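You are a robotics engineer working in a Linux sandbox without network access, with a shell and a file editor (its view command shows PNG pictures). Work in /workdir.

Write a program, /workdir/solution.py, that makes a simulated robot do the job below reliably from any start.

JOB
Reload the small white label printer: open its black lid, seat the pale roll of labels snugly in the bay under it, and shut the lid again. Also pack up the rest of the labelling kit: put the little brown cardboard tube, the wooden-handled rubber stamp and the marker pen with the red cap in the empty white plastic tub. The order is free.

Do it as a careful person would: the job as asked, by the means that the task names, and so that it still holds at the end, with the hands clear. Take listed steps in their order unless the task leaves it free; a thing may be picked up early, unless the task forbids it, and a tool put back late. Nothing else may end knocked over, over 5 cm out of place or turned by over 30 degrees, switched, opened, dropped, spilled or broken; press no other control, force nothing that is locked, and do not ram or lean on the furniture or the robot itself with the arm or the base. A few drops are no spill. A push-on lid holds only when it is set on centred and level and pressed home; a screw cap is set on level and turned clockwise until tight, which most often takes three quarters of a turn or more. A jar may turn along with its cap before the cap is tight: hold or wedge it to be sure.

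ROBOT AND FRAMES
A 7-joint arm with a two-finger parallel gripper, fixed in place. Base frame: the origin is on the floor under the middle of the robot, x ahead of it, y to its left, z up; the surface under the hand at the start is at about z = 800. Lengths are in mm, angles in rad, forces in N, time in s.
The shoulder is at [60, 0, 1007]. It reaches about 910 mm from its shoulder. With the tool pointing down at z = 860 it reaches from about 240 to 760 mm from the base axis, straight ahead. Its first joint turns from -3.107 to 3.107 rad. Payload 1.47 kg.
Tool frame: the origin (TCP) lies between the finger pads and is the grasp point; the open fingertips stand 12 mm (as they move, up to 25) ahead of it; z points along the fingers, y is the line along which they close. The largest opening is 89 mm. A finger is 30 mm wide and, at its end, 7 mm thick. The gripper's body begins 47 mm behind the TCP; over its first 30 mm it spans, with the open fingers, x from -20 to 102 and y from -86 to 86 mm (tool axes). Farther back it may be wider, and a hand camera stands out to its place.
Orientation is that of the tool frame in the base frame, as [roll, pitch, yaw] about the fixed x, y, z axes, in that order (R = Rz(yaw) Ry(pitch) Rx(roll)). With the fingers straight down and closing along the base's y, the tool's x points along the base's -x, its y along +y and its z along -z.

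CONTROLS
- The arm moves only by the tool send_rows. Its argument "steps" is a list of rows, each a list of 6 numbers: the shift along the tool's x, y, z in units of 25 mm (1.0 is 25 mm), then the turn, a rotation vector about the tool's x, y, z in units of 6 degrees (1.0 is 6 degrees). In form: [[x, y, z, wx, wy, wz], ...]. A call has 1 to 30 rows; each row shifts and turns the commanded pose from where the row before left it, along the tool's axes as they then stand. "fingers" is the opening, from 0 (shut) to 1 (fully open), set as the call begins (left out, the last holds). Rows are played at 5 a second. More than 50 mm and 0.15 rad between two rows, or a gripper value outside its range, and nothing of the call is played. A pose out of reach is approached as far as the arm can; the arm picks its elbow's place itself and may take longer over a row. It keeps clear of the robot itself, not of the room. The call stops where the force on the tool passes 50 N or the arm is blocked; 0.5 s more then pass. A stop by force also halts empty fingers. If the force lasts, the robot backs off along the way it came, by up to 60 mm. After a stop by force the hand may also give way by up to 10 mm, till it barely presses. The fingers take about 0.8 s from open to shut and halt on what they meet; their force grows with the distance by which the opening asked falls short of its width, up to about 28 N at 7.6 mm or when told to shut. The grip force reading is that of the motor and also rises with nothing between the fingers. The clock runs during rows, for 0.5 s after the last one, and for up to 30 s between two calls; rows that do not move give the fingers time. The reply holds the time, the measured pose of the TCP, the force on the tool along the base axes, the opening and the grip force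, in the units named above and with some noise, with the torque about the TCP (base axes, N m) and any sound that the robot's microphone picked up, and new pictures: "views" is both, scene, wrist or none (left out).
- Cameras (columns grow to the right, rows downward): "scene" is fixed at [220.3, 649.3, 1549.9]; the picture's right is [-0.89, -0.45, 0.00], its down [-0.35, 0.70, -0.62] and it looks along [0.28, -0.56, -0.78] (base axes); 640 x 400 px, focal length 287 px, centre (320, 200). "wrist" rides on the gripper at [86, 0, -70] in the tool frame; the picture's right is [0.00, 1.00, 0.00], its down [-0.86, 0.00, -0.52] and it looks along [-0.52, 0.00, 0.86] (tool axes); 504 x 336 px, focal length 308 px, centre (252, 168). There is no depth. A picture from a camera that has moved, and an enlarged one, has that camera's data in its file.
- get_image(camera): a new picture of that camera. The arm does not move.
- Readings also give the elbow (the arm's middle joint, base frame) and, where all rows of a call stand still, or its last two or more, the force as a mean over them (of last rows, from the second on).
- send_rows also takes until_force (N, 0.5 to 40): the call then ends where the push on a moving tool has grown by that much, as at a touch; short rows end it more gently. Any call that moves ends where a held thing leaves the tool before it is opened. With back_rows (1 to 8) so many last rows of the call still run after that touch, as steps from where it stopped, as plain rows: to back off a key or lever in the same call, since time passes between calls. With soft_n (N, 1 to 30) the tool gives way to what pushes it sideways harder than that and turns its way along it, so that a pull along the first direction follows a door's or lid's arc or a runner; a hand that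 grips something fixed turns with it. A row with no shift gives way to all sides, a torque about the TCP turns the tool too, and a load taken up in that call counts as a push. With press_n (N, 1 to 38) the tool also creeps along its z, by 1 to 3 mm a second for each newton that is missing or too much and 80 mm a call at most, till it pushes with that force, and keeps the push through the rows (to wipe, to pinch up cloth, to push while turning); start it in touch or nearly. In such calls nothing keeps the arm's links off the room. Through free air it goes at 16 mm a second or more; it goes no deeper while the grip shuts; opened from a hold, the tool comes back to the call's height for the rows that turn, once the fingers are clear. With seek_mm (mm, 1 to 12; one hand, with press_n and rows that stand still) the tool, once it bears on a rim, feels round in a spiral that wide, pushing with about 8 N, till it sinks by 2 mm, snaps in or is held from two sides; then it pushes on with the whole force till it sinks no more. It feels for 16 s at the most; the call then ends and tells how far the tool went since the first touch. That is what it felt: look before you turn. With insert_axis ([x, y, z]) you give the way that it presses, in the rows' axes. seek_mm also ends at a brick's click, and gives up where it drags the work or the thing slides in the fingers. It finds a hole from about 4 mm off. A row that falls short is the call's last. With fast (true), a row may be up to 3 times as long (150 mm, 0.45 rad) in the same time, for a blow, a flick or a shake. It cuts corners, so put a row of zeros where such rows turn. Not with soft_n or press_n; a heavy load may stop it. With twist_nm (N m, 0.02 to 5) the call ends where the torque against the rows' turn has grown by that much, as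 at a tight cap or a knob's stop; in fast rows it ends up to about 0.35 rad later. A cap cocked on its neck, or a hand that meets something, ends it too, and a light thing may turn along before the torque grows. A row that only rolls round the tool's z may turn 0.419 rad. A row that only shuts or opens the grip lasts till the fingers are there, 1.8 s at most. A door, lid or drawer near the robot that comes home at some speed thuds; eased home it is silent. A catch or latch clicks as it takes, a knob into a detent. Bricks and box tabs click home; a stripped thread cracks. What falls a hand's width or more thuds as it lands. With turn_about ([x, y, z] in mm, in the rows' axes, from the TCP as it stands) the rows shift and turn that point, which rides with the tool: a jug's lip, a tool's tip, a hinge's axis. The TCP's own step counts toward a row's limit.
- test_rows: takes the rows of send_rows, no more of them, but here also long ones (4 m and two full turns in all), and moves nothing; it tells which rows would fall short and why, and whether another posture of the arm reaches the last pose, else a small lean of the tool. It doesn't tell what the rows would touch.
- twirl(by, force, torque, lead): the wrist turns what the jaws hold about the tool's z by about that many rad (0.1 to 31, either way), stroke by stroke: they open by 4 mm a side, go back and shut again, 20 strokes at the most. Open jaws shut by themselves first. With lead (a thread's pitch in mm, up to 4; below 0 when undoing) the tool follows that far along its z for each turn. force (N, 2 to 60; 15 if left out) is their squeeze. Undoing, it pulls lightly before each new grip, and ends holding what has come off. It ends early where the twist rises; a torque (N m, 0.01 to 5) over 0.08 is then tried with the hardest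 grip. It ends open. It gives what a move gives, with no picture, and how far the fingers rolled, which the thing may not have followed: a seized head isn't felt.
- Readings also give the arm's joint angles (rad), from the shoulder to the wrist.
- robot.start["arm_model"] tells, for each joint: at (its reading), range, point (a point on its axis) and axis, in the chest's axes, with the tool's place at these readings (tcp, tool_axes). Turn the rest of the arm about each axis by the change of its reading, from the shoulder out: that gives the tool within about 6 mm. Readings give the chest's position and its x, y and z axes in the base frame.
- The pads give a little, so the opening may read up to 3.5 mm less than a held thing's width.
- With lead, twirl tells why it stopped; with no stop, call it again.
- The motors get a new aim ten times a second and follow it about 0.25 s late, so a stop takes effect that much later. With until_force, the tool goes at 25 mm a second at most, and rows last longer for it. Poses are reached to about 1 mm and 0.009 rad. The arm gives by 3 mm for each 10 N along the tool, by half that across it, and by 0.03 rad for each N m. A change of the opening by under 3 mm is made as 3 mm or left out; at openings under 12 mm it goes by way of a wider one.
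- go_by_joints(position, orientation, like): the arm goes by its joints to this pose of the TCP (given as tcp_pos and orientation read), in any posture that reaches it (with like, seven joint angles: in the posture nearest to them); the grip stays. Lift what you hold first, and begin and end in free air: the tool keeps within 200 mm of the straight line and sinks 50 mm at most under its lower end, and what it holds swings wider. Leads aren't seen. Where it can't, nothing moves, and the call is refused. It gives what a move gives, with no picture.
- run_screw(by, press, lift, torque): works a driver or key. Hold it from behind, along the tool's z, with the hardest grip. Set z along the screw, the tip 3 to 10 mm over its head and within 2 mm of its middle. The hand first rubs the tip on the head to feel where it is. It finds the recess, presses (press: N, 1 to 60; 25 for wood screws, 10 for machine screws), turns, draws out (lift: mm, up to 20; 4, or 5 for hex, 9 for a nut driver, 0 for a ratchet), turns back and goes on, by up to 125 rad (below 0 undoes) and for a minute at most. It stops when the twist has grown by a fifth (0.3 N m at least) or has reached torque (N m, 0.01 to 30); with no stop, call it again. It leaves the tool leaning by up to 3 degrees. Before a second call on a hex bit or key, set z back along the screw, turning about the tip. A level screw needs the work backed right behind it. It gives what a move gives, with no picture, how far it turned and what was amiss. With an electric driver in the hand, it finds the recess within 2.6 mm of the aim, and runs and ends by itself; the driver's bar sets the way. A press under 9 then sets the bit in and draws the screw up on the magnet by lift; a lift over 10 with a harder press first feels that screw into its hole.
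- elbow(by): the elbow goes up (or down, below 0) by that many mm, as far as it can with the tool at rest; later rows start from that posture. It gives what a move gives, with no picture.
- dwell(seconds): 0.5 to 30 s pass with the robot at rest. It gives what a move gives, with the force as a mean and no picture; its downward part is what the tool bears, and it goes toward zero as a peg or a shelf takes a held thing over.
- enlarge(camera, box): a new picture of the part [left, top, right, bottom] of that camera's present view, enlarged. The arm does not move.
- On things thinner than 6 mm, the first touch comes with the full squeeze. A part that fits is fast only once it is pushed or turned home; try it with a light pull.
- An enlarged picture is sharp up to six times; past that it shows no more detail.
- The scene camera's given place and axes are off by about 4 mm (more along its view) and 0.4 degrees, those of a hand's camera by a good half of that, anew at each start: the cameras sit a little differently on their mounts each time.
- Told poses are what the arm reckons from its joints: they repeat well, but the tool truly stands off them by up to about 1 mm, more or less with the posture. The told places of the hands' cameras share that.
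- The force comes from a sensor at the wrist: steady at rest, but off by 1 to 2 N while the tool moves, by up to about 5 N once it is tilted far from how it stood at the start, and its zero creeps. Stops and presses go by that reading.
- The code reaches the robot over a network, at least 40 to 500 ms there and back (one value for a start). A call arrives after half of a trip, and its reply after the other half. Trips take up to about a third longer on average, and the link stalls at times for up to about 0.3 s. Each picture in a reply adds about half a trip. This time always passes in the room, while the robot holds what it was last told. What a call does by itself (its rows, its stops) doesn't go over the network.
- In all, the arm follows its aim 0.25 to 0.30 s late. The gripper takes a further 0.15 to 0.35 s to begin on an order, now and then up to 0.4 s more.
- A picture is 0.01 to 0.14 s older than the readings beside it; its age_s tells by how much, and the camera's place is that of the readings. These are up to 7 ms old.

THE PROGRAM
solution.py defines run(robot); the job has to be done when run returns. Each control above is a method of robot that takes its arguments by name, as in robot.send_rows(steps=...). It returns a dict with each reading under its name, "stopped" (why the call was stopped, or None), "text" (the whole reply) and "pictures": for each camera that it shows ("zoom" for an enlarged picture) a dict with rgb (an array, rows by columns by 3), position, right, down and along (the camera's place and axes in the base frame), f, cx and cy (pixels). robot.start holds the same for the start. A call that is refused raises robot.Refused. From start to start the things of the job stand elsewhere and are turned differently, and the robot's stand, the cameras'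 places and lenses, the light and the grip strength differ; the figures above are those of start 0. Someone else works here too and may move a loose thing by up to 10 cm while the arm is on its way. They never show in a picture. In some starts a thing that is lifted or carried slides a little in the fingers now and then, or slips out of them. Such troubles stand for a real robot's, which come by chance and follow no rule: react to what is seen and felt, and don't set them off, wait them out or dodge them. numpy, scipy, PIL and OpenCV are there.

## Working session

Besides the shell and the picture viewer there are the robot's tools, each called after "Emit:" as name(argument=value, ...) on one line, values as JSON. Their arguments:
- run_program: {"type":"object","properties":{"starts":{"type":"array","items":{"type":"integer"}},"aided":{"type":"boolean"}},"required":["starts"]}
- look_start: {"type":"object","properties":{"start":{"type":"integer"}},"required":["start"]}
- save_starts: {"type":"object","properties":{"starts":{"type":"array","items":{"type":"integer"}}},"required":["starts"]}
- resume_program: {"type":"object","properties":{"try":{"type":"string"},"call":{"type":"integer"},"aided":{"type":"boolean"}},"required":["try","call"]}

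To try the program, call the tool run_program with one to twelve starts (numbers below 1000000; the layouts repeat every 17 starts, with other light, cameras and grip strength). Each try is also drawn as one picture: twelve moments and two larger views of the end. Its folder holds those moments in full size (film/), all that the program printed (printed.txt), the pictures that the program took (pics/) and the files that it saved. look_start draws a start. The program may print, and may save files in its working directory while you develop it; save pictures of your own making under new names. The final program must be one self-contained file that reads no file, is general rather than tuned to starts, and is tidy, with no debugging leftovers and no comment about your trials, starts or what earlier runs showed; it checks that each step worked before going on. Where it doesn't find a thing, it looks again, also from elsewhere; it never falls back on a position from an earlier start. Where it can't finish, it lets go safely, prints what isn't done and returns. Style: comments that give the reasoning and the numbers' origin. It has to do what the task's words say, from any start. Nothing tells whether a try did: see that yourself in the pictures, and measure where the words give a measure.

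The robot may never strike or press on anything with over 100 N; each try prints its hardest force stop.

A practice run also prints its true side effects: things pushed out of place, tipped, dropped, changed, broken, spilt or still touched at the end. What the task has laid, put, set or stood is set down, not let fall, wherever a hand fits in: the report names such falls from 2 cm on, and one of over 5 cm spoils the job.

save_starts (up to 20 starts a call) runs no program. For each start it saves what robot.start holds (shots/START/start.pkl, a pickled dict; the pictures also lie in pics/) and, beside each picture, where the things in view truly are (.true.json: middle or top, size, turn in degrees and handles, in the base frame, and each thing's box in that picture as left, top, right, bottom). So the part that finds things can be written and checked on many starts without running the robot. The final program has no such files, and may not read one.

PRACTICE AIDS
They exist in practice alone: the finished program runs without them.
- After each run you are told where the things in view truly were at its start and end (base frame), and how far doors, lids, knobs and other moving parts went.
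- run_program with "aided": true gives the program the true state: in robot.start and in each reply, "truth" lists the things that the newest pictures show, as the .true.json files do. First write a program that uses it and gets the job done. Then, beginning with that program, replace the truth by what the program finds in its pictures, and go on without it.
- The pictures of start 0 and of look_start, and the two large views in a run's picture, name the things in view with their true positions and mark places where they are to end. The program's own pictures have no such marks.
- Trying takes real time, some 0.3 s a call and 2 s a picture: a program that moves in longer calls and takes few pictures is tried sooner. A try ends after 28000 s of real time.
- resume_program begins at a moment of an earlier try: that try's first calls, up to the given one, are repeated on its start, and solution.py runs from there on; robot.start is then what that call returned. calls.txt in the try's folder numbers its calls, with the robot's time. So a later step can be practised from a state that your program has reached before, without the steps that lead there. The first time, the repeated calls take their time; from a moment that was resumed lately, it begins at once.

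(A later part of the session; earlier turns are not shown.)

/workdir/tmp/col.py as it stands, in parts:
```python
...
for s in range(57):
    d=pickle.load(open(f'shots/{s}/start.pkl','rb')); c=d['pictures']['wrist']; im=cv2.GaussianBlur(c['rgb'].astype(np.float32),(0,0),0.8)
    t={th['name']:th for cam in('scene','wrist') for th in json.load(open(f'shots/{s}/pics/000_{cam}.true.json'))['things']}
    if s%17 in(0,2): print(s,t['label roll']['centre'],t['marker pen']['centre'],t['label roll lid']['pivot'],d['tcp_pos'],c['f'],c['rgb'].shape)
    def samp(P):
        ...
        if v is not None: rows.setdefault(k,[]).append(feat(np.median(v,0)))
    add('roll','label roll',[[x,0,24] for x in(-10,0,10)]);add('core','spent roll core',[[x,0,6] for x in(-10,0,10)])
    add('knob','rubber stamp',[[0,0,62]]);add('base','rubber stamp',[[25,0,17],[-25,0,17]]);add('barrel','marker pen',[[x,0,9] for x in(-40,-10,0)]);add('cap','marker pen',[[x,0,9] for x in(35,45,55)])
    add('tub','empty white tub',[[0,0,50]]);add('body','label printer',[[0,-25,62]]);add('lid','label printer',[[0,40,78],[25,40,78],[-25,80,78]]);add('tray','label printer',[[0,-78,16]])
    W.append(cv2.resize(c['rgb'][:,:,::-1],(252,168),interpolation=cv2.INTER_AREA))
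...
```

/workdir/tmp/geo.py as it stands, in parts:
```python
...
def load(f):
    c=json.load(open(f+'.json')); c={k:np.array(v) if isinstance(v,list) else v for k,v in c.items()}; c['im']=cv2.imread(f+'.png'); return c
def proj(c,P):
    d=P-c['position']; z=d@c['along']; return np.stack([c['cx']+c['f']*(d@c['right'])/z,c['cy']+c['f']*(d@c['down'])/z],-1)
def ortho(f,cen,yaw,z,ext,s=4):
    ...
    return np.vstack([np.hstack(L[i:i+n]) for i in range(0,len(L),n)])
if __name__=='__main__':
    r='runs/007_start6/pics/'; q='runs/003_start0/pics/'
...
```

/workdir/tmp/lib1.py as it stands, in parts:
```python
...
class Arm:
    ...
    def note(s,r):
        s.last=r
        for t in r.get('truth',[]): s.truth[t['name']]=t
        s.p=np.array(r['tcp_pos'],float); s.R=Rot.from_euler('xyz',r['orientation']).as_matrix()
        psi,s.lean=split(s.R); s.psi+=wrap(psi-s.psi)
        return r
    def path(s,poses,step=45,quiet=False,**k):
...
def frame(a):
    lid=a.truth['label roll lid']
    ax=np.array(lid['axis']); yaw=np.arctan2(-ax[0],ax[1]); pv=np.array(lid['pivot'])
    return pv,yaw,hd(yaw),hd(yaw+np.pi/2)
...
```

View /workdir/tmp/a.png

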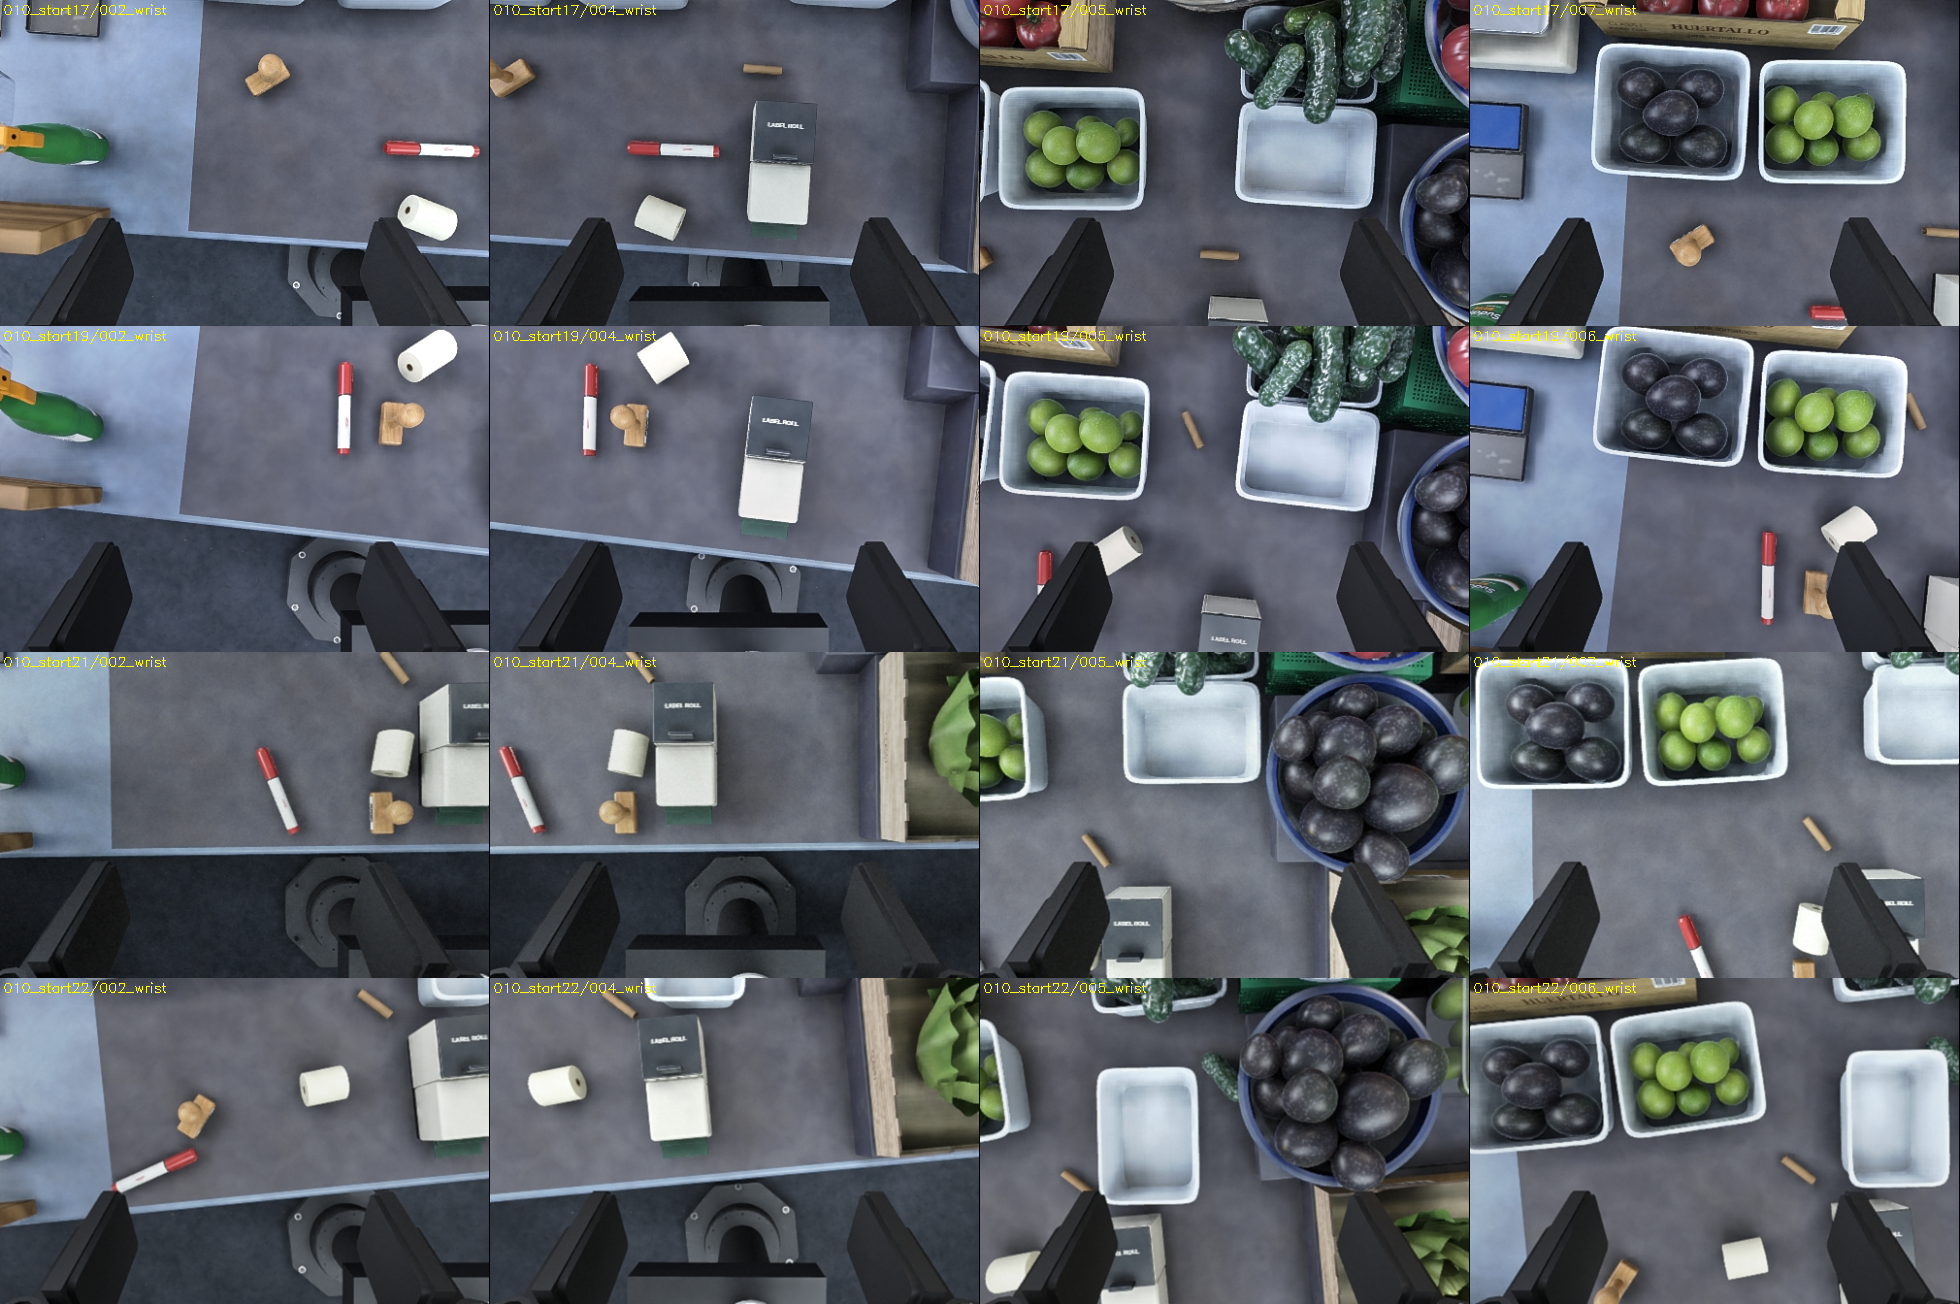

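```bash
mkdir -p /workdir/src; cd /workdir/src; cat > a_head.py <<'E'
"""Reload the label printer and pack the rest of the labelling kit into the empty tub.

Everything is found with the hand camera, by fitting the outlines of simple solid models to
its pictures. Each thing is looked at again just before it is touched, since it may have been
moved, and every grip, set-down and lid stroke is checked before the next step begins.

Lengths are in mm, angles in rad, forces in N. A thing's own frame has its origin on the
surface that it rests on, x along its length and z up. Its pose is (x, y, z, yaw) in the base
frame. The hand's orientation is given as a heading (where its camera side points) and a lean
(a level vector: which way the fingertips tilt from straight down, and by how much).
"""
import itertools
from dataclasses import dataclass, field

import cv2
import numpy as np
from scipy.spatial.transform import Rotation

TABLE = 800.0                           # height of the counter
UP = np.array([0.0, 0.0, 1.0])
UPRIGHT = np.zeros(3)                   # no lean


# ---------------------------------------------------------------------------------- geometry

def ahead(angle):
    """The level unit vector with this heading."""
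    return np.array([np.cos(angle), np.sin(angle), 0.0])


def wrap(angle, period=2 * np.pi):
    return (angle + period / 2) % period - period / 2


def turn(rotvec):
    return Rotation.from_rotvec(rotvec).as_matrix()


def to_base(pose, points):
    return np.asarray(points, float) @ turn(UP * pose[3]).T + pose[:3]


def to_own(pose, points):
    return (np.asarray(points, float) - pose[:3]) @ turn(UP * pose[3])


def tool_axes(heading, lean=UPRIGHT):
    return turn(np.cross(lean, UP)) @ turn(UP * heading) @ np.diag([1.0, -1.0, -1.0])


def heading_and_lean(axes):
    """The inverse of tool_axes."""
    level = axes[:, 2] * [1, 1, 0]
    size = np.linalg.norm(level)
    lean = level * np.arctan2(size, -axes[2, 2]) / max(size, 1e-9)
    x = turn(np.cross(UP, lean)) @ axes[:, 0]
    return np.arctan2(x[1], x[0]), lean


def box(xs, ys, zs):
    return np.array(list(itertools.product(xs, ys, zs)), float)


def circle(radius, count=24):
    angles = np.arange(count) * 2 * np.pi / count
    return radius * np.cos(angles), radius * np.sin(angles)


def rod(radius, start, end):
    """A cylinder that lies on the ground along x."""
    y, z = circle(radius)
    return np.vstack([np.c_[np.full_like(y, x), y, z + radius] for x in (start, end)])


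def discs(*levels):
    """A solid of revolution about z, from (radius, height) pairs."""
    return np.vstack([np.c_[(*circle(radius), np.full(24, z))] for radius, z in levels])


def rounded(half_x, half_y, radius, z):
    """A level rectangle with round corners."""
    x, y = circle(radius, 32)
    return np.c_[x + np.sign(x + 1e-6) * (half_x - radius),
                 y + np.sign(y + 1e-6) * (half_y - radius), np.full(32, z)]


def box_distance(points, solid):
    """Signed distance from the box that encloses the points of `solid`."""
    low, high = solid.min(0), solid.max(0)
    out = np.maximum(low - points, points - high)
    return np.linalg.norm(np.maximum(out, 0), axis=-1) + np.minimum(out.max(-1), 0)


E
cat > b_models.py <<'E'
# ------------------------------------------------------------------------------------ models

@dataclass
class Shape:
    """A thing in one resting position, as convex parts. Later parts hide earlier ones."""
    parts: list                         # (colour, corner points)
    key: int                            # the part whose colour blob starts a search
    period: float                       # the turn after which it looks the same again
    grain: float                        # half the width of its narrowest part, 8 at most
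    filled: tuple = None                # the parts that show one even colour (default: all)

    def tipped(self, rotvec):
        """The same thing after it has fallen over by this rotation."""
        parts = [(colour, points @ turn(rotvec).T) for colour, points in self.parts]
        every = np.vstack([points for _, points in parts])
        shift = (every.min(0) + every.max(0)) / 2 * [1, 1, 0] + UP * every[:, 2].min()
        return Shape([(colour, points - shift) for colour, points in parts],
                     self.key, 2 * np.pi, self.grain)


# The sizes below are those of the things themselves.
ROLL_RADIUS, ROLL_LENGTH = 24.0, 57.0
TUBE_RADIUS, TUBE_LENGTH = 6.0, 57.0
PEN_RADIUS = 8.5
KNOB_RADIUS, KNOB_HEIGHT = 16.0, 62.0
TUB_HALF = np.array([88.5, 64.5])       # the rim's outside
TUB_CORNER, TUB_HEIGHT, TUB_FLOOR = 22.0, 60.0, 7.0
TUB_TAPER = 0.17                        # its walls draw in by 9 mm from rim to floor
# The printer's x runs from its paper tray to the hinge at its back.
HINGE = np.array([92.0, 0.0, 75.0])
BAY = np.array([53.0, 0.0, 14.0])       # middle of the floor of the 68 mm square bay
BAY_RIM, LID_TOP = 72.0, 78.0
TAB, TAB_WIDTH = np.array([22.0, 0.0, 87.0]), 32.0
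LID_OPEN = np.radians(105)              # the hinge's stop

ROLL = Shape([("pale", rod(ROLL_RADIUS, -ROLL_LENGTH / 2, ROLL_LENGTH / 2))], 0, np.pi, 8)
ROLL_ON_END = Shape([("pale", discs((ROLL_RADIUS, 0), (ROLL_RADIUS, ROLL_LENGTH)))], 0, 0.1, 8)
TUBE = Shape([("wood", rod(TUBE_RADIUS, -TUBE_LENGTH / 2, TUBE_LENGTH / 2))], 0, np.pi, 5)
PEN = Shape([("red", rod(PEN_RADIUS, -67, -59)), ("pale", rod(PEN_RADIUS, -59, 23)),
             ("red", rod(9, 25, 65))], 2, 2 * np.pi, 6)
STAMP = Shape([("wood", box((-31, 31), (-15, 15), (4, 18))),
               ("wood", discs((7.5, 18), (7.5, 36))),
               ("wood", discs((7.5, 36), (14.5, 54), (KNOB_RADIUS, KNOB_HEIGHT), (15, 68),
                              (11.5, 74), (5, 78)))], 2, np.pi, 7)
# A fallen stamp rests on its knob and on a long or on a short edge of its block.
STAMP_ON_SIDE = STAMP.tipped([np.pi / 2, 0, 0])
STAMP_ON_END = STAMP.tipped([0, np.radians(107), 0])
TUB = Shape([("pale", rounded(*TUB_HALF, TUB_CORNER, TUB_HEIGHT))], 0, np.pi, 8)


def swung(points, angle):
    """Points of the shut lid, once it is open by this angle."""
    return (np.asarray(points, float) - HINGE) @ turn([0, angle, 0]).T + HINGE


def printer_shape(lid_angle):
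    body = np.vstack([rounded(38, 39, 4, z) for z in (12, 60)]) + [-24, 0, 0]
    return Shape([("green", box((-90, -62), (-32, 32), (14, 15))),
                  ("pale", box((15, 92), (-39, 39), (8, BAY_RIM))),
                  ("pale", body),
                  ("dark", swung(box((15, 92), (-39, 39), (73, LID_TOP)), lid_angle)),
                  ("dark", swung(box((19, 25), (-16, 16), (LID_TOP, 96)), lid_angle))],
                 2, 2 * np.pi, 8, filled=(0, 2, 3))


PRINTER_SHUT, PRINTER_OPEN = printer_shape(0.0), printer_shape(LID_OPEN)

SHAPES = {"printer": [PRINTER_SHUT], "tub": [TUB], "roll": [ROLL, ROLL_ON_END], "pen": [PEN],
          "stamp": [STAMP, STAMP_ON_SIDE, STAMP_ON_END], "tube": [TUBE]}


@dataclass
class Thing:
    shape: Shape
    pose: np.ndarray
    score: float = 1.0                  # how well the picture matched, 0 to 1
    seen: float = 1.0                   # the share of its outline that was in the picture

    def solids(self):
        return [to_base(self.pose, points) for _, points in self.shape.parts]

    def distance(self, points):
        """Signed distance of base frame points from this thing; for the tub, from its wall."""
        own = to_own(self.pose, points)
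        if self.shape is not TUB:
            return np.min([box_distance(own, solid) for _, solid in self.shape.parts], axis=0)
        depth = TUB_HEIGHT - own[..., 2]
        across = np.abs(beyond_rim(own) + 3 + TUB_TAPER * np.maximum(depth, 0)) - 3
        return np.where(depth > 0, across, np.hypot(np.maximum(across, 0), depth))


def beyond_rim(own):
    """How far points in the tub's frame lie outside its rim, seen from above."""
    out = np.abs(own[..., :2]) - TUB_HALF + TUB_CORNER
    return (np.linalg.norm(np.maximum(out, 0), axis=-1) + np.minimum(out.max(-1), 0)
            - TUB_CORNER)


CAMERA = np.array([86.0, 0.0, -70.0])   # in the tool frame
CAMERA_TILT = np.arcsin(0.5174)         # it looks back toward the fingertips by this much
FULL_OPENING = 89.0


def tip_length(opening):
    """How far the fingertips stand ahead of the TCP: 12 mm wide open, 25 mm at most.

    The fingers swing on 55 mm links, which stand straight at an opening of 18 mm.
    """
    return np.sqrt(55.0 ** 2 - (opening / 2 - 9) ** 2) - 30.0


def finger_boxes(opening):
    """Both fingers in the tool frame: tip plate, the rib on its back, joint and knuckle."""
    tip, half = tip_length(opening), opening / 2
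    one = [box((-15, 15), (half, half + 7), (tip - 38, tip)),
           box((-8, 8), (half + 7, half + 14), (tip - 38, tip - 7)),
           box((-16, 16), (half, half + 18), (tip - 50, tip - 35)),
           box((-13, 13), (half + 10, half + 33), (tip - 68, tip - 47)),
           box((-13, 13), (half + 20, half + 42), (tip - 95, tip - 66))]
    return one + [solid * [1, -1, 1] for solid in one]


E
cat > c_vision.py <<'E'
# ------------------------------------------------------------------------------------ vision

def ramp(value, low, high):
    """0 at `low`, 1 at `high`, straight in between."""
    return np.clip((value - low) / (high - low), 0, 1)


def blur(image, sigma):
    return cv2.GaussianBlur(image, (0, 0), sigma)


def log_colour(rgb):
    """Brightness, red over green and green over blue, as logarithms: light only shifts them."""
    log = np.log(rgb + 4)
    return np.stack([log.mean(-1), log[..., 0] - log[..., 1], log[..., 1] - log[..., 2]], -1)


def mat_colour(colours, guess):
    """The commonest colour near `guess`. Exposure changes with the view, tint hardly does."""
    colours = colours[::4, ::4].reshape(-1, 3)
    for spread in ([0.3, 0.04, 0.04], [0.15, 0.03, 0.03], [0.1, 0.03, 0.03]):
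        weights = np.exp(-0.5 * (((colours - guess) / spread) ** 2).sum(1)) + 1e-12
        guess = weights @ colours / weights.sum()
    return guess


class View:
    """A picture of the hand camera, with its colours taken relative to the grey mat."""

    def __init__(self, reply, mat=None, offset=(0.0, 0.0), held=()):
        picture = reply["pictures"]["wrist"]
        self.axes = np.array([picture[k] for k in ("right", "down", "along")], float)
        self.position = np.array(picture["position"], float) + np.dot(offset, self.axes[:2])
        self.focal = picture["f"]
        self.centre = np.array([picture["cx"], picture["cy"]]) - 0.5    # as array indices
        rgb = blur(picture["rgb"].astype(np.float32), 0.6)
        self.size = rgb.shape[:2]
        colours = log_colour(rgb)
        if mat is None:                 # the mat fills most of the middle of a first view
            rows, columns = self.size
            middle = colours[rows // 8:rows * 5 // 8, columns // 3:columns * 5 // 6]
            mat = np.median(middle.reshape(-1, 3), axis=0)
        self.mat = mat_colour(colours, mat)
        self.light, warm, yellow = np.moveaxis((colours - self.mat).astype(np.float32), -1, 0)
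        # Typical (light, warm, yellow): white things (0.7, 0, 0.1), the tub (0.55, -0.07, 0),
        # wood and card (0.3, 0.18, 0.35), the cap (0, 0.9, 0.1), the tray (-0.35, -0.35, 0.2).
        pale = (ramp(self.light, 0.12, 0.35) * ramp(np.abs(warm), 0.2, 0.13)
                * ramp(yellow, 0.33, 0.25) * ramp(warm + yellow, -0.22, -0.14))
        self.match = {
            "pale": pale, "dark": 1 - pale,
            "wood": ramp(yellow, 0.14, 0.25) * ramp(warm, 0.03, 0.1) * ramp(warm, 0.6, 0.45),
            "red": ramp(warm - yellow, 0.1, 0.3) * ramp(warm, 0.2, 0.35),
            "green": ramp(warm, -0.08, -0.2)}
        # Edges are placed on plain differences, which blur alike on both of their sides. Each
        # is scaled so that a clear edge of that colour gives a step of about 2.
        scale = np.exp(self.mat[0] + np.array([[2, 1], [-1, 1], [-1, -2]]) @ self.mat[1:] / 3)
        red, green, blue = np.moveaxis(rgb / scale.astype(np.float32), -1, 0)
        self.edge = {"pale": (red + green + blue) * 1.3, "wood": (red - blue) * 5,
                     "red": (red - green) * 4, "green": (green - red) * 12}
        self.blurred = {}
        tcp = np.array(reply["tcp_pos"], float)
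        axes = Rotation.from_euler("xyz", reply["orientation"]).as_matrix()
        own = [solid @ axes.T + tcp for solid in finger_boxes(reply["width"]) + list(held)]
        self.visible = 1 - self.cover(own, 5).astype(np.float32)

    def project(self, points):
        local = (points - self.position) @ self.axes.T
        return self.centre + self.focal * local[..., :2] / np.maximum(local[..., 2:], 5)

    def on_level(self, pixel, height):
        """Where the ray through a pixel meets the level plane at this height."""
        ray = np.append((np.asarray(pixel) - self.centre) / self.focal, 1) @ self.axes
        return self.position + ray * (height - self.position[2]) / min(ray[2], -1e-3)

    def pixel_size(self, points):
        return np.maximum((points - self.position) @ self.axes[2], 5) / self.focal

    def cover(self, solids, margin=0):
        """The pixels that these convex solids cover."""
        mask = np.zeros(self.size, np.uint8)
        for solid in solids:
            corners = np.clip(self.project(solid), -5000, 5000).round().astype(np.int32)
            cv2.fillConvexPoly(mask, cv2.convexHull(corners), 1)
        return cv2.dilate(mask, np.ones((2 * margin + 1,) * 2, np.uint8))

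    @staticmethod
    def sample(image, pixels, outside=0.0):
        pixels = np.ascontiguousarray(pixels, np.float32)
        return cv2.remap(image, pixels, None, cv2.INTER_LINEAR, borderValue=outside)

    def edge_map(self, colour, reach):
        """The edge image of a colour, smoothed to suit samples `reach` pixels off the edge."""
        step = max(round(np.log2(reach) * 2), 0)
        if (colour, step) not in self.blurred:
            self.blurred[colour, step] = blur(self.edge[colour], 0.55 * 2 ** (step / 2))
        return self.blurred[colour, step]


class Template:
    """What a shape should look like near one pose: points on its outline and inside it."""

    def __init__(self, view, shape, pose):
        self.view = view
        hulls = []
        for _, points in shape.parts:
            pixels = view.project(to_base(pose, points)).astype(np.float32)
            order = cv2.convexHull(pixels, returnPoints=False)[:, 0]
            sides = np.roll(pixels[order], -1, 0) - pixels[order]
            lengths = np.linalg.norm(sides, axis=1) + 1e-6
            normals = sides[:, ::-1] * [1, -1] / lengths[:, None]
            hulls.append((points[order], lengths, normals, (normals * pixels[order]).sum(1)))
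        colours = np.array([colour for colour, _ in shape.parts] + ["none"])

        def part_at(pixels):
            top = np.full(len(pixels), -1)
            for index, (_, _, normals, limits) in enumerate(hulls):
                top[(pixels @ normals.T <= limits).all(1)] = index
            return top

        spacing = sum(hull[1].sum() for hull in hulls) / 140
        self.outline, self.inside = [], []
        for index, (corners, lengths, normals, _) in enumerate(hulls):
            ends = np.cumsum(lengths)
            along = np.arange(0.5 * min(spacing, ends[-1]), ends[-1], spacing)
            side = np.searchsorted(ends, along)
            share = ((ends[side] - along) / lengths[side])[:, None]
            points = corners[side] * share + np.roll(corners, -1, 0)[side] * (1 - share)
            pixels, normals = view.project(to_base(pose, points)), normals[side]
            within, beyond = part_at(pixels - normals), colours[part_at(pixels + 2 * normals)]
            colour = colours[index]
            keep = (within == index) & (beyond != colour)
            if colour == "dark":        # the lid is as dark as the mat: only its edge on white
                keep, normals = keep & (beyond == "pale"), -normals
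            if keep.any():
                self.outline.append(("pale" if colour == "dark" else colour,
                                     points[keep], normals[keep]))
            if shape.filled is None or index in shape.filled:
                middle = points.mean(0)
                inner = np.vstack([middle + (points[::3] - middle) * k for k in (0.25, 0.65)])
                inner = inner[part_at(view.project(to_base(pose, inner))) == index]
                if len(inner):
                    self.inside.append((colour, inner))

    def pixels(self, poses, points):
        cos, sin = np.cos(poses[:, 3:]), np.sin(poses[:, 3:])
        x, y, z = points.T
        turned = np.stack([cos * x - sin * y, sin * x + cos * y, z + 0 * cos], -1)
        return self.view.project(turned + poses[:, None, :3])

    def rate(self, poses, reach):
        """(match, share of the outline in view) for each pose.

        The match is the colour step across the outline, `reach` pixels to either side, times
        the share of the inside that has the right colour.
        """
        view = self.view
        steps, shown, fills, fill_shown = [], [], [], []
        for colour, points, normals in self.outline:
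            pixels, image = self.pixels(poses, points), view.edge_map(colour, reach)
            inner, outer = pixels - reach * normals, pixels + reach * normals
            steps.append(np.tanh(view.sample(image, inner) - view.sample(image, outer)))
            shown.append(view.sample(view.visible, inner) * view.sample(view.visible, outer))
        for colour, points in self.inside:
            pixels = self.pixels(poses, points)
            fills.append(view.sample(view.match[colour], pixels))
            fill_shown.append(view.sample(view.visible, pixels))
        if not steps or not fills:
            return np.zeros(len(poses)), np.zeros(len(poses))
        steps, shown, fills, fill_shown = map(np.hstack, (steps, shown, fills, fill_shown))
        step = np.maximum((steps * shown).sum(1), 0) / (shown.sum(1) + 3)
        fill = (fills * fill_shown).sum(1) / (fill_shown.sum(1) + 0.5)
        return step * fill, shown.mean(1)


def best_nearby(view, shape, pose, step, turns):
    """The best pose on a grid two steps to each side, and `turns` steps round."""
    radius = max(np.linalg.norm(points[:, :2], axis=1).max() for _, points in shape.parts)
    shifts = np.arange(-2, 3) * step
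    grid = itertools.product(shifts, shifts, [0], np.arange(-turns, turns + 1) * step / radius)
    poses = pose + np.array(list(grid))
    reach = max(step / view.pixel_size(pose[:3]), 1.5)
    score, seen = Template(view, shape, pose).rate(poses, reach)
    best = np.argmax(score * ramp(seen, 0.2, 0.5))      # do not slide out of the picture
    return Thing(shape, poses[best], score[best], seen[best])


def refine(view, thing):
    """Fit a thing that lies within about 15 mm of its given pose, to a quarter of a mm."""
    step = thing.shape.grain
    while step > 0.15:
        thing = best_nearby(view, thing.shape, thing.pose, step, 2)
        step *= 0.55
    return thing


def search(view, shape, allowed, ground=TABLE):
    """Fit the shape to the blobs of its colour at which allowed(point) holds; best first."""
    colour, points = shape.parts[shape.key]
    half = np.ptp(points, axis=0)[:2].min() / 2
    key = points.mean(0) * [1, 1, 0] + UP * (points[:, 2].max() - min(half, 12))
    radius = half / view.pixel_size(view.on_level(view.centre, ground + key[2]))
    shrink = max(radius / 4, 1)         # blobs show as well in a smaller picture
    image = cv2.resize(view.match[colour] * view.visible, None, fx=1 / shrink, fy=1 / shrink,
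                       interpolation=cv2.INTER_AREA)
    blobs = blur(image, 0.7 * radius / shrink) - blur(image, 1.8 * radius / shrink)
    rough = []
    for _ in range(30):
        row, column = np.unravel_index(blobs.argmax(), blobs.shape)
        if blobs[row, column] < 0.1 or len(rough) == 8:
            break
        cv2.circle(blobs, (int(column), int(row)), int(1.5 * radius / shrink) + 1, 0, -1)
        spot = view.on_level((np.array([column, row]) + 0.5) * shrink - 0.5, ground + key[2])
        if allowed(spot):
            starts = [np.append(spot - turn(UP * yaw) @ key, yaw)
                      for yaw in np.arange(0, shape.period - 0.01, np.pi / 12)]
            rough.append(max((best_nearby(view, shape, pose, shape.grain, 1) for pose in starts),
                             key=trust))
    return sorted((refine(view, thing) for thing in rough if thing.score > 0.15),
                  key=trust, reverse=True)


def trust(thing):
    """A match counts for less where much of the thing was hidden."""
    return thing.score * (0.4 + 0.6 * ramp(thing.seen, 0.3, 0.9))


E
cat > ../tmp/tv.py <<'E'
import sys,pickle,glob,time,json
sys.path.insert(0,'/workdir/tmp')
exec(''.join(open('/workdir/src/'+f).read() for f in ('a_head.py','b_models.py','c_vision.py')))
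NAME={'printer':'label printer','tub':'empty white tub','roll':'label roll','pen':'marker pen','stamp':'rubber stamp','tube':'spent roll core'}
def true_pose(t,n):
    th=t[NAME[n]]; return np.array([*th['centre'][:2],800,np.radians(th['yaw']+(90 if n=='printer' else 0))])
def draw(im,v,th,col,s=1):
    for so in th.solids():
        cv2.polylines(im,[cv2.convexHull((((v.project(so)+.5)*s-.5)*8).astype(np.int32))],True,col,1,cv2.LINE_AA,3)
if __name__=='__main__':
    res={n:[] for n in NAME}; fp={n:[] for n in NAME}
    for f in sorted(glob.glob('/workdir/runs/010_*/survey.pkl')):
        out,t=pickle.load(open(f,'rb')); t0=time.time()
        mat=View(out[1]).mat; vs=[View(r,mat) for r in out]
        line=f[-14:-11]
        for n in NAME:
            tp=true_pose(t,n); good=[];bad=[]
            for k,v in enumerate(vs):
                for sh in SHAPES[n]:
                  for th in search(v,sh,lambda p:150<p[0]<950 and -350<p[1]<750):
                    d=th.pose-tp; d[3]=np.degrees(wrap(d[3],sh.period))
                    (good if np.hypot(*d[:2])<12 and abs(d[3])<12 and sh is SHAPES[n][0] else bad).append((trust(th),k,d,SHAPES[n].index(sh) if len(SHAPES[n])>1 and False else [i for i,x in enumerate(SHAPES[n]) if x is sh][0],th))
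            g=max(good,key=lambda x:x[0]) if good else None; b=max(bad,key=lambda x:x[0]) if bad else None
            line+=f' | {n} '+(f'{g[0]:.2f} {g[2][0]:.1f},{g[2][1]:.1f},{g[2][3]:.1f}' if g else 'NONE')+(f' x{b[0]:.2f}/{b[3]}@{np.hypot(*b[2][:2]):.0f}' if b else '')
        print(line,f'{time.time()-t0:.0f}s')
E
cd ..; python3 tmp/tv.py
```

```text
t17 | printer 0.90 -5.9,-3.8,1.5 x0.33/0@333 | tub 0.65 -2.9,0.4,1.2 x0.33/0@787 | roll 0.97 -1.2,-1.3,-0.5 x0.87/1@2 | pen 0.96 -2.1,-3.5,-0.4 x0.61/0@52 | stamp 0.95 0.8,-2.2,0.5 x0.60/0@376 | tube 0.95 -1.4,-2.7,1.0 x0.77/0@16 12s
t18 | printer 0.90 -5.1,0.0,-0.9 x0.37/0@511 | tub 0.45 -0.3,-2.8,0.2 x0.39/0@31 | roll 0.97 -1.4,-0.4,0.2 x0.57/1@5 | pen 0.94 -1.8,1.2,0.3 x0.46/0@34 | stamp 0.94 -1.2,-0.5,0.6 x0.47/2@6 | tube 0.94 -1.0,-1.1,-0.7 x0.56/0@313 12s
t19 | printer 0.82 -5.9,-0.9,1.3 x0.30/0@319 | tub 0.63 -2.0,1.4,0.9 x0.41/0@657 | roll 0.97 -0.4,-1.3,-1.0 x0.92/1@3 | pen 0.95 -0.3,-1.6,-0.4 x0.47/0@34 | stamp 0.95 0.1,-2.8,-1.0 x0.85/0@2 | tube 0.95 1.0,-0.9,0.1 x0.62/0@280 13s
t20 | printer 0.84 -5.4,1.2,-0.2 x0.35/0@279 | tub 0.86 2.1,1.7,0.1 x0.33/0@376 | roll 0.97 -0.6,-0.4,-0.4 x0.77/1@6 | pen 0.90 -0.9,2.1,0.3 x0.46/0@38 | stamp 0.92 0.1,-2.3,1.2 x0.69/0@332 | tube 0.93 0.4,0.8,-0.3 x0.56/0@234 12s
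t21 | printer 0.81 1.9,2.4,-1.2 x0.39/0@290 | tub 0.63 1.0,3.7,-0.1 x0.41/0@641 | roll 0.97 3.1,1.6,-1.5 x0.51/0@82 | pen 0.94 0.5,2.6,0.1 x0.46/0@20 | stamp 0.90 2.7,2.2,-0.4 x0.43/2@8 | tube 0.94 2.0,1.5,-0.8 x0.52/0@203 11s
t22 | printer 0.85 -4.7,-1.7,-1.3 x0.34/0@276 | tub 0.52 1.1,-2.2,0.0 x0.34/0@579 | roll 0.97 1.3,-1.5,0.7 x0.81/1@7 | pen 0.87 1.4,-0.7,-0.9 x0.16/0@493 | stamp 0.94 1.5,-2.8,0.4 x0.68/2@8 | tube 0.95 0.8,-2.2,0.0 x0.57/0@565 11s
t23 | printer 0.89 -6.4,1.2,-1.4 x0.35/0@288 | tub 0.75 -4.3,1.8,0.8 x0.29/0@365 | roll 0.97 -1.4,1.6,0.3 x0.75/1@4 | pen 0.95 -0.7,2.1,0.2 x0.62/0@44 | stamp 0.94 -0.9,1.5,0.4 x0.57/2@4 | tube 0.95 -1.7,1.8,0.1 x0.54/0@311 12s
t24 | printer 0.86 -6.2,1.2,-0.4 x0.41/0@206 | tub 0.49 -5.8,6.3,0.7 x0.29/0@572 | roll 0.97 0.7,0.1,-0.1 x0.86/1@5 | pen 0.92 -0.3,1.1,-0.3 x0.50/0@37 | stamp 0.94 -0.3,2.1,0.8 x0.72/2@274 | tube 0.93 -1.8,1.1,-0.4 x0.58/0@732 11s
t25 | printer 0.87 -5.8,2.7,-1.1 x0.27/0@194 | tub 0.64 -0.1,3.8,0.4 x0.35/0@557 | roll 0.97 -1.2,1.7,-0.4 x0.69/1@8 | pen 0.93 1.2,0.5,-0.6 x0.50/0@37 | stamp 0.43 1.1,-0.8,-6.7 x0.48/0@598 | tube 0.93 -0.6,1.5,-0.6 x0.61/0@520 13s
```

```bash
cd /workdir && ls && ls src tmp runs | head -120 && cat src/a_head.py src/b_models.py
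```

```text
pics
runs
shots
solution.py
src
start0
tmp
runs:
002_start1
003_start0
004_start0
005_start6
006_start6
007_start6
010_start17
010_start18
010_start19
010_start20
010_start21
010_start22
010_start23
010_start24
010_start25

src:
a_head.py
b_models.py
c_vision.py

tmp:
a.png
b.png
col.py
geo.py
lib0.py
lib1.py
m.py
s0.png
s1.png
sheet.py
tv.py
w0.png
w1.png
"""Reload the label printer and pack the rest of the labelling kit into the empty tub.

Everything is found with the hand camera, by fitting the outlines of simple solid models to
its pictures. Each thing is looked at again just before it is touched, since it may have been
moved, and every grip, set-down and lid stroke is checked before the next step begins.

Lengths are in mm, angles in rad, forces in N. A thing's own frame has its origin on the
surface that it rests on, x along its length and z up. Its pose is (x, y, z, yaw) in the base
frame. The hand's orientation is given as a heading (where its camera side points) and a lean
(a level vector: which way the fingertips tilt from straight down, and by how much).
"""
import itertools
from dataclasses import dataclass, field

import cv2
import numpy as np
from scipy.spatial.transform import Rotation

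TABLE = 800.0                           # height of the counter
UP = np.array([0.0, 0.0, 1.0])
UPRIGHT = np.zeros(3)                   # no lean


# ---------------------------------------------------------------------------------- geometry

def ahead(angle):
    """The level unit vector with this heading."""
    return np.array([np.cos(angle), np.sin(angle), 0.0])


def wrap(angle, period=2 * np.pi):
    return (angle + period / 2) % period - period / 2


def turn(rotvec):
    return Rotation.from_rotvec(rotvec).as_matrix()


def to_base(pose, points):
    return np.asarray(points, float) @ turn(UP * pose[3]).T + pose[:3]


def to_own(pose, points):
    return (np.asarray(points, float) - pose[:3]) @ turn(UP * pose[3])


def tool_axes(heading, lean=UPRIGHT):
    return turn(np.cross(lean, UP)) @ turn(UP * heading) @ np.diag([1.0, -1.0, -1.0])


def heading_and_lean(axes):
    """The inverse of tool_axes."""
    level = axes[:, 2] * [1, 1, 0]
    size = np.linalg.norm(level)
    lean = level * np.arctan2(size, -axes[2, 2]) / max(size, 1e-9)
    x = turn(np.cross(UP, lean)) @ axes[:, 0]
    return np.arctan2(x[1], x[0]), lean


def box(xs, ys, zs):
    return np.array(list(itertools.product(xs, ys, zs)), float)


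def circle(radius, count=24):
    angles = np.arange(count) * 2 * np.pi / count
    return radius * np.cos(angles), radius * np.sin(angles)


def rod(radius, start, end):
    """A cylinder that lies on the ground along x."""
    y, z = circle(radius)
    return np.vstack([np.c_[np.full_like(y, x), y, z + radius] for x in (start, end)])


def discs(*levels):
    """A solid of revolution about z, from (radius, height) pairs."""
    return np.vstack([np.c_[(*circle(radius), np.full(24, z))] for radius, z in levels])


def rounded(half_x, half_y, radius, z):
    """A level rectangle with round corners."""
    x, y = circle(radius, 32)
    return np.c_[x + np.sign(x + 1e-6) * (half_x - radius),
                 y + np.sign(y + 1e-6) * (half_y - radius), np.full(32, z)]


def box_distance(points, solid):
    """Signed distance from the box that encloses the points of `solid`."""
    low, high = solid.min(0), solid.max(0)
    out = np.maximum(low - points, points - high)
    return np.linalg.norm(np.maximum(out, 0), axis=-1) + np.minimum(out.max(-1), 0)


# ------------------------------------------------------------------------------------ models

@dataclass
class Shape:
    """A thing in one resting position, as convex parts. Later parts hide earlier ones."""
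    parts: list                         # (colour, corner points)
    key: int                            # the part whose colour blob starts a search
    period: float                       # the turn after which it looks the same again
    grain: float                        # half the width of its narrowest part, 8 at most
    filled: tuple = None                # the parts that show one even colour (default: all)

    def tipped(self, rotvec):
        """The same thing after it has fallen over by this rotation."""
        parts = [(colour, points @ turn(rotvec).T) for colour, points in self.parts]
        every = np.vstack([points for _, points in parts])
        shift = (every.min(0) + every.max(0)) / 2 * [1, 1, 0] + UP * every[:, 2].min()
        return Shape([(colour, points - shift) for colour, points in parts],
                     self.key, 2 * np.pi, self.grain)


# The sizes below are those of the things themselves.
ROLL_RADIUS, ROLL_LENGTH = 24.0, 57.0
TUBE_RADIUS, TUBE_LENGTH = 6.0, 57.0
PEN_RADIUS = 8.5
KNOB_RADIUS, KNOB_HEIGHT = 16.0, 62.0
TUB_HALF = np.array([88.5, 64.5])       # the rim's outside
TUB_CORNER, TUB_HEIGHT, TUB_FLOOR = 22.0, 60.0, 7.0
TUB_TAPER = 0.17                        # its walls draw in by 9 mm from rim to floor
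# The printer's x runs from its paper tray to the hinge at its back.
HINGE = np.array([92.0, 0.0, 75.0])
BAY = np.array([53.0, 0.0, 14.0])       # middle of the floor of the 68 mm square bay
BAY_RIM, LID_TOP = 72.0, 78.0
TAB, TAB_WIDTH = np.array([22.0, 0.0, 87.0]), 32.0
LID_OPEN = np.radians(105)              # the hinge's stop

ROLL = Shape([("pale", rod(ROLL_RADIUS, -ROLL_LENGTH / 2, ROLL_LENGTH / 2))], 0, np.pi, 8)
ROLL_ON_END = Shape([("pale", discs((ROLL_RADIUS, 0), (ROLL_RADIUS, ROLL_LENGTH)))], 0, 0.1, 8)
TUBE = Shape([("wood", rod(TUBE_RADIUS, -TUBE_LENGTH / 2, TUBE_LENGTH / 2))], 0, np.pi, 5)
PEN = Shape([("red", rod(PEN_RADIUS, -67, -59)), ("pale", rod(PEN_RADIUS, -59, 23)),
             ("red", rod(9, 25, 65))], 2, 2 * np.pi, 6)
STAMP = Shape([("wood", box((-31, 31), (-15, 15), (4, 18))),
               ("wood", discs((7.5, 18), (7.5, 36))),
               ("wood", discs((7.5, 36), (14.5, 54), (KNOB_RADIUS, KNOB_HEIGHT), (15, 68),
                              (11.5, 74), (5, 78)))], 2, np.pi, 7)
# A fallen stamp rests on its knob and on a long or on a short edge of its block.
STAMP_ON_SIDE = STAMP.tipped([np.pi / 2, 0, 0])
STAMP_ON_END = STAMP.tipped([0, np.radians(107), 0])
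TUB = Shape([("pale", rounded(*TUB_HALF, TUB_CORNER, TUB_HEIGHT))], 0, np.pi, 8)


def swung(points, angle):
    """Points of the shut lid, once it is open by this angle."""
    return (np.asarray(points, float) - HINGE) @ turn([0, angle, 0]).T + HINGE


def printer_shape(lid_angle):
    body = np.vstack([rounded(38, 39, 4, z) for z in (12, 60)]) + [-24, 0, 0]
    return Shape([("green", box((-90, -62), (-32, 32), (14, 15))),
                  ("pale", box((15, 92), (-39, 39), (8, BAY_RIM))),
                  ("pale", body),
                  ("dark", swung(box((15, 92), (-39, 39), (73, LID_TOP)), lid_angle)),
                  ("dark", swung(box((19, 25), (-16, 16), (LID_TOP, 96)), lid_angle))],
                 2, 2 * np.pi, 8, filled=(0, 2, 3))


PRINTER_SHUT, PRINTER_OPEN = printer_shape(0.0), printer_shape(LID_OPEN)

SHAPES = {"printer": [PRINTER_SHUT], "tub": [TUB], "roll": [ROLL, ROLL_ON_END], "pen": [PEN],
          "stamp": [STAMP, STAMP_ON_SIDE, STAMP_ON_END], "tube": [TUBE]}


@dataclass
class Thing:
    shape: Shape
    pose: np.ndarray
    score: float = 1.0                  # how well the picture matched, 0 to 1
    seen: float = 1.0                   # the share of its outline that was in the picture

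    def solids(self):
        return [to_base(self.pose, points) for _, points in self.shape.parts]

    def distance(self, points):
        """Signed distance of base frame points from this thing; for the tub, from its wall."""
        own = to_own(self.pose, points)
        if self.shape is not TUB:
            return np.min([box_distance(own, solid) for _, solid in self.shape.parts], axis=0)
        depth = TUB_HEIGHT - own[..., 2]
        across = np.abs(beyond_rim(own) + 3 + TUB_TAPER * np.maximum(depth, 0)) - 3
        return np.where(depth > 0, across, np.hypot(np.maximum(across, 0), depth))


def beyond_rim(own):
    """How far points in the tub's frame lie outside its rim, seen from above."""
    out = np.abs(own[..., :2]) - TUB_HALF + TUB_CORNER
    return (np.linalg.norm(np.maximum(out, 0), axis=-1) + np.minimum(out.max(-1), 0)
            - TUB_CORNER)


CAMERA = np.array([86.0, 0.0, -70.0])   # in the tool frame
CAMERA_TILT = np.arcsin(0.5174)         # it looks back toward the fingertips by this much
FULL_OPENING = 89.0


def tip_length(opening):
    """How far the fingertips stand ahead of the TCP: 12 mm wide open, 25 mm at most.

    The fingers swing on 55 mm links, which stand straight at an opening of 18 mm.
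    """
    return np.sqrt(55.0 ** 2 - (opening / 2 - 9) ** 2) - 30.0


def finger_boxes(opening):
    """Both fingers in the tool frame: tip plate, the rib on its back, joint and knuckle."""
    tip, half = tip_length(opening), opening / 2
    one = [box((-15, 15), (half, half + 7), (tip - 38, tip)),
           box((-8, 8), (half + 7, half + 14), (tip - 38, tip - 7)),
           box((-16, 16), (half, half + 18), (tip - 50, tip - 35)),
           box((-13, 13), (half + 10, half + 33), (tip - 68, tip - 47)),
           box((-13, 13), (half + 20, half + 42), (tip - 95, tip - 66))]
    return one + [solid * [1, -1, 1] for solid in one]
```

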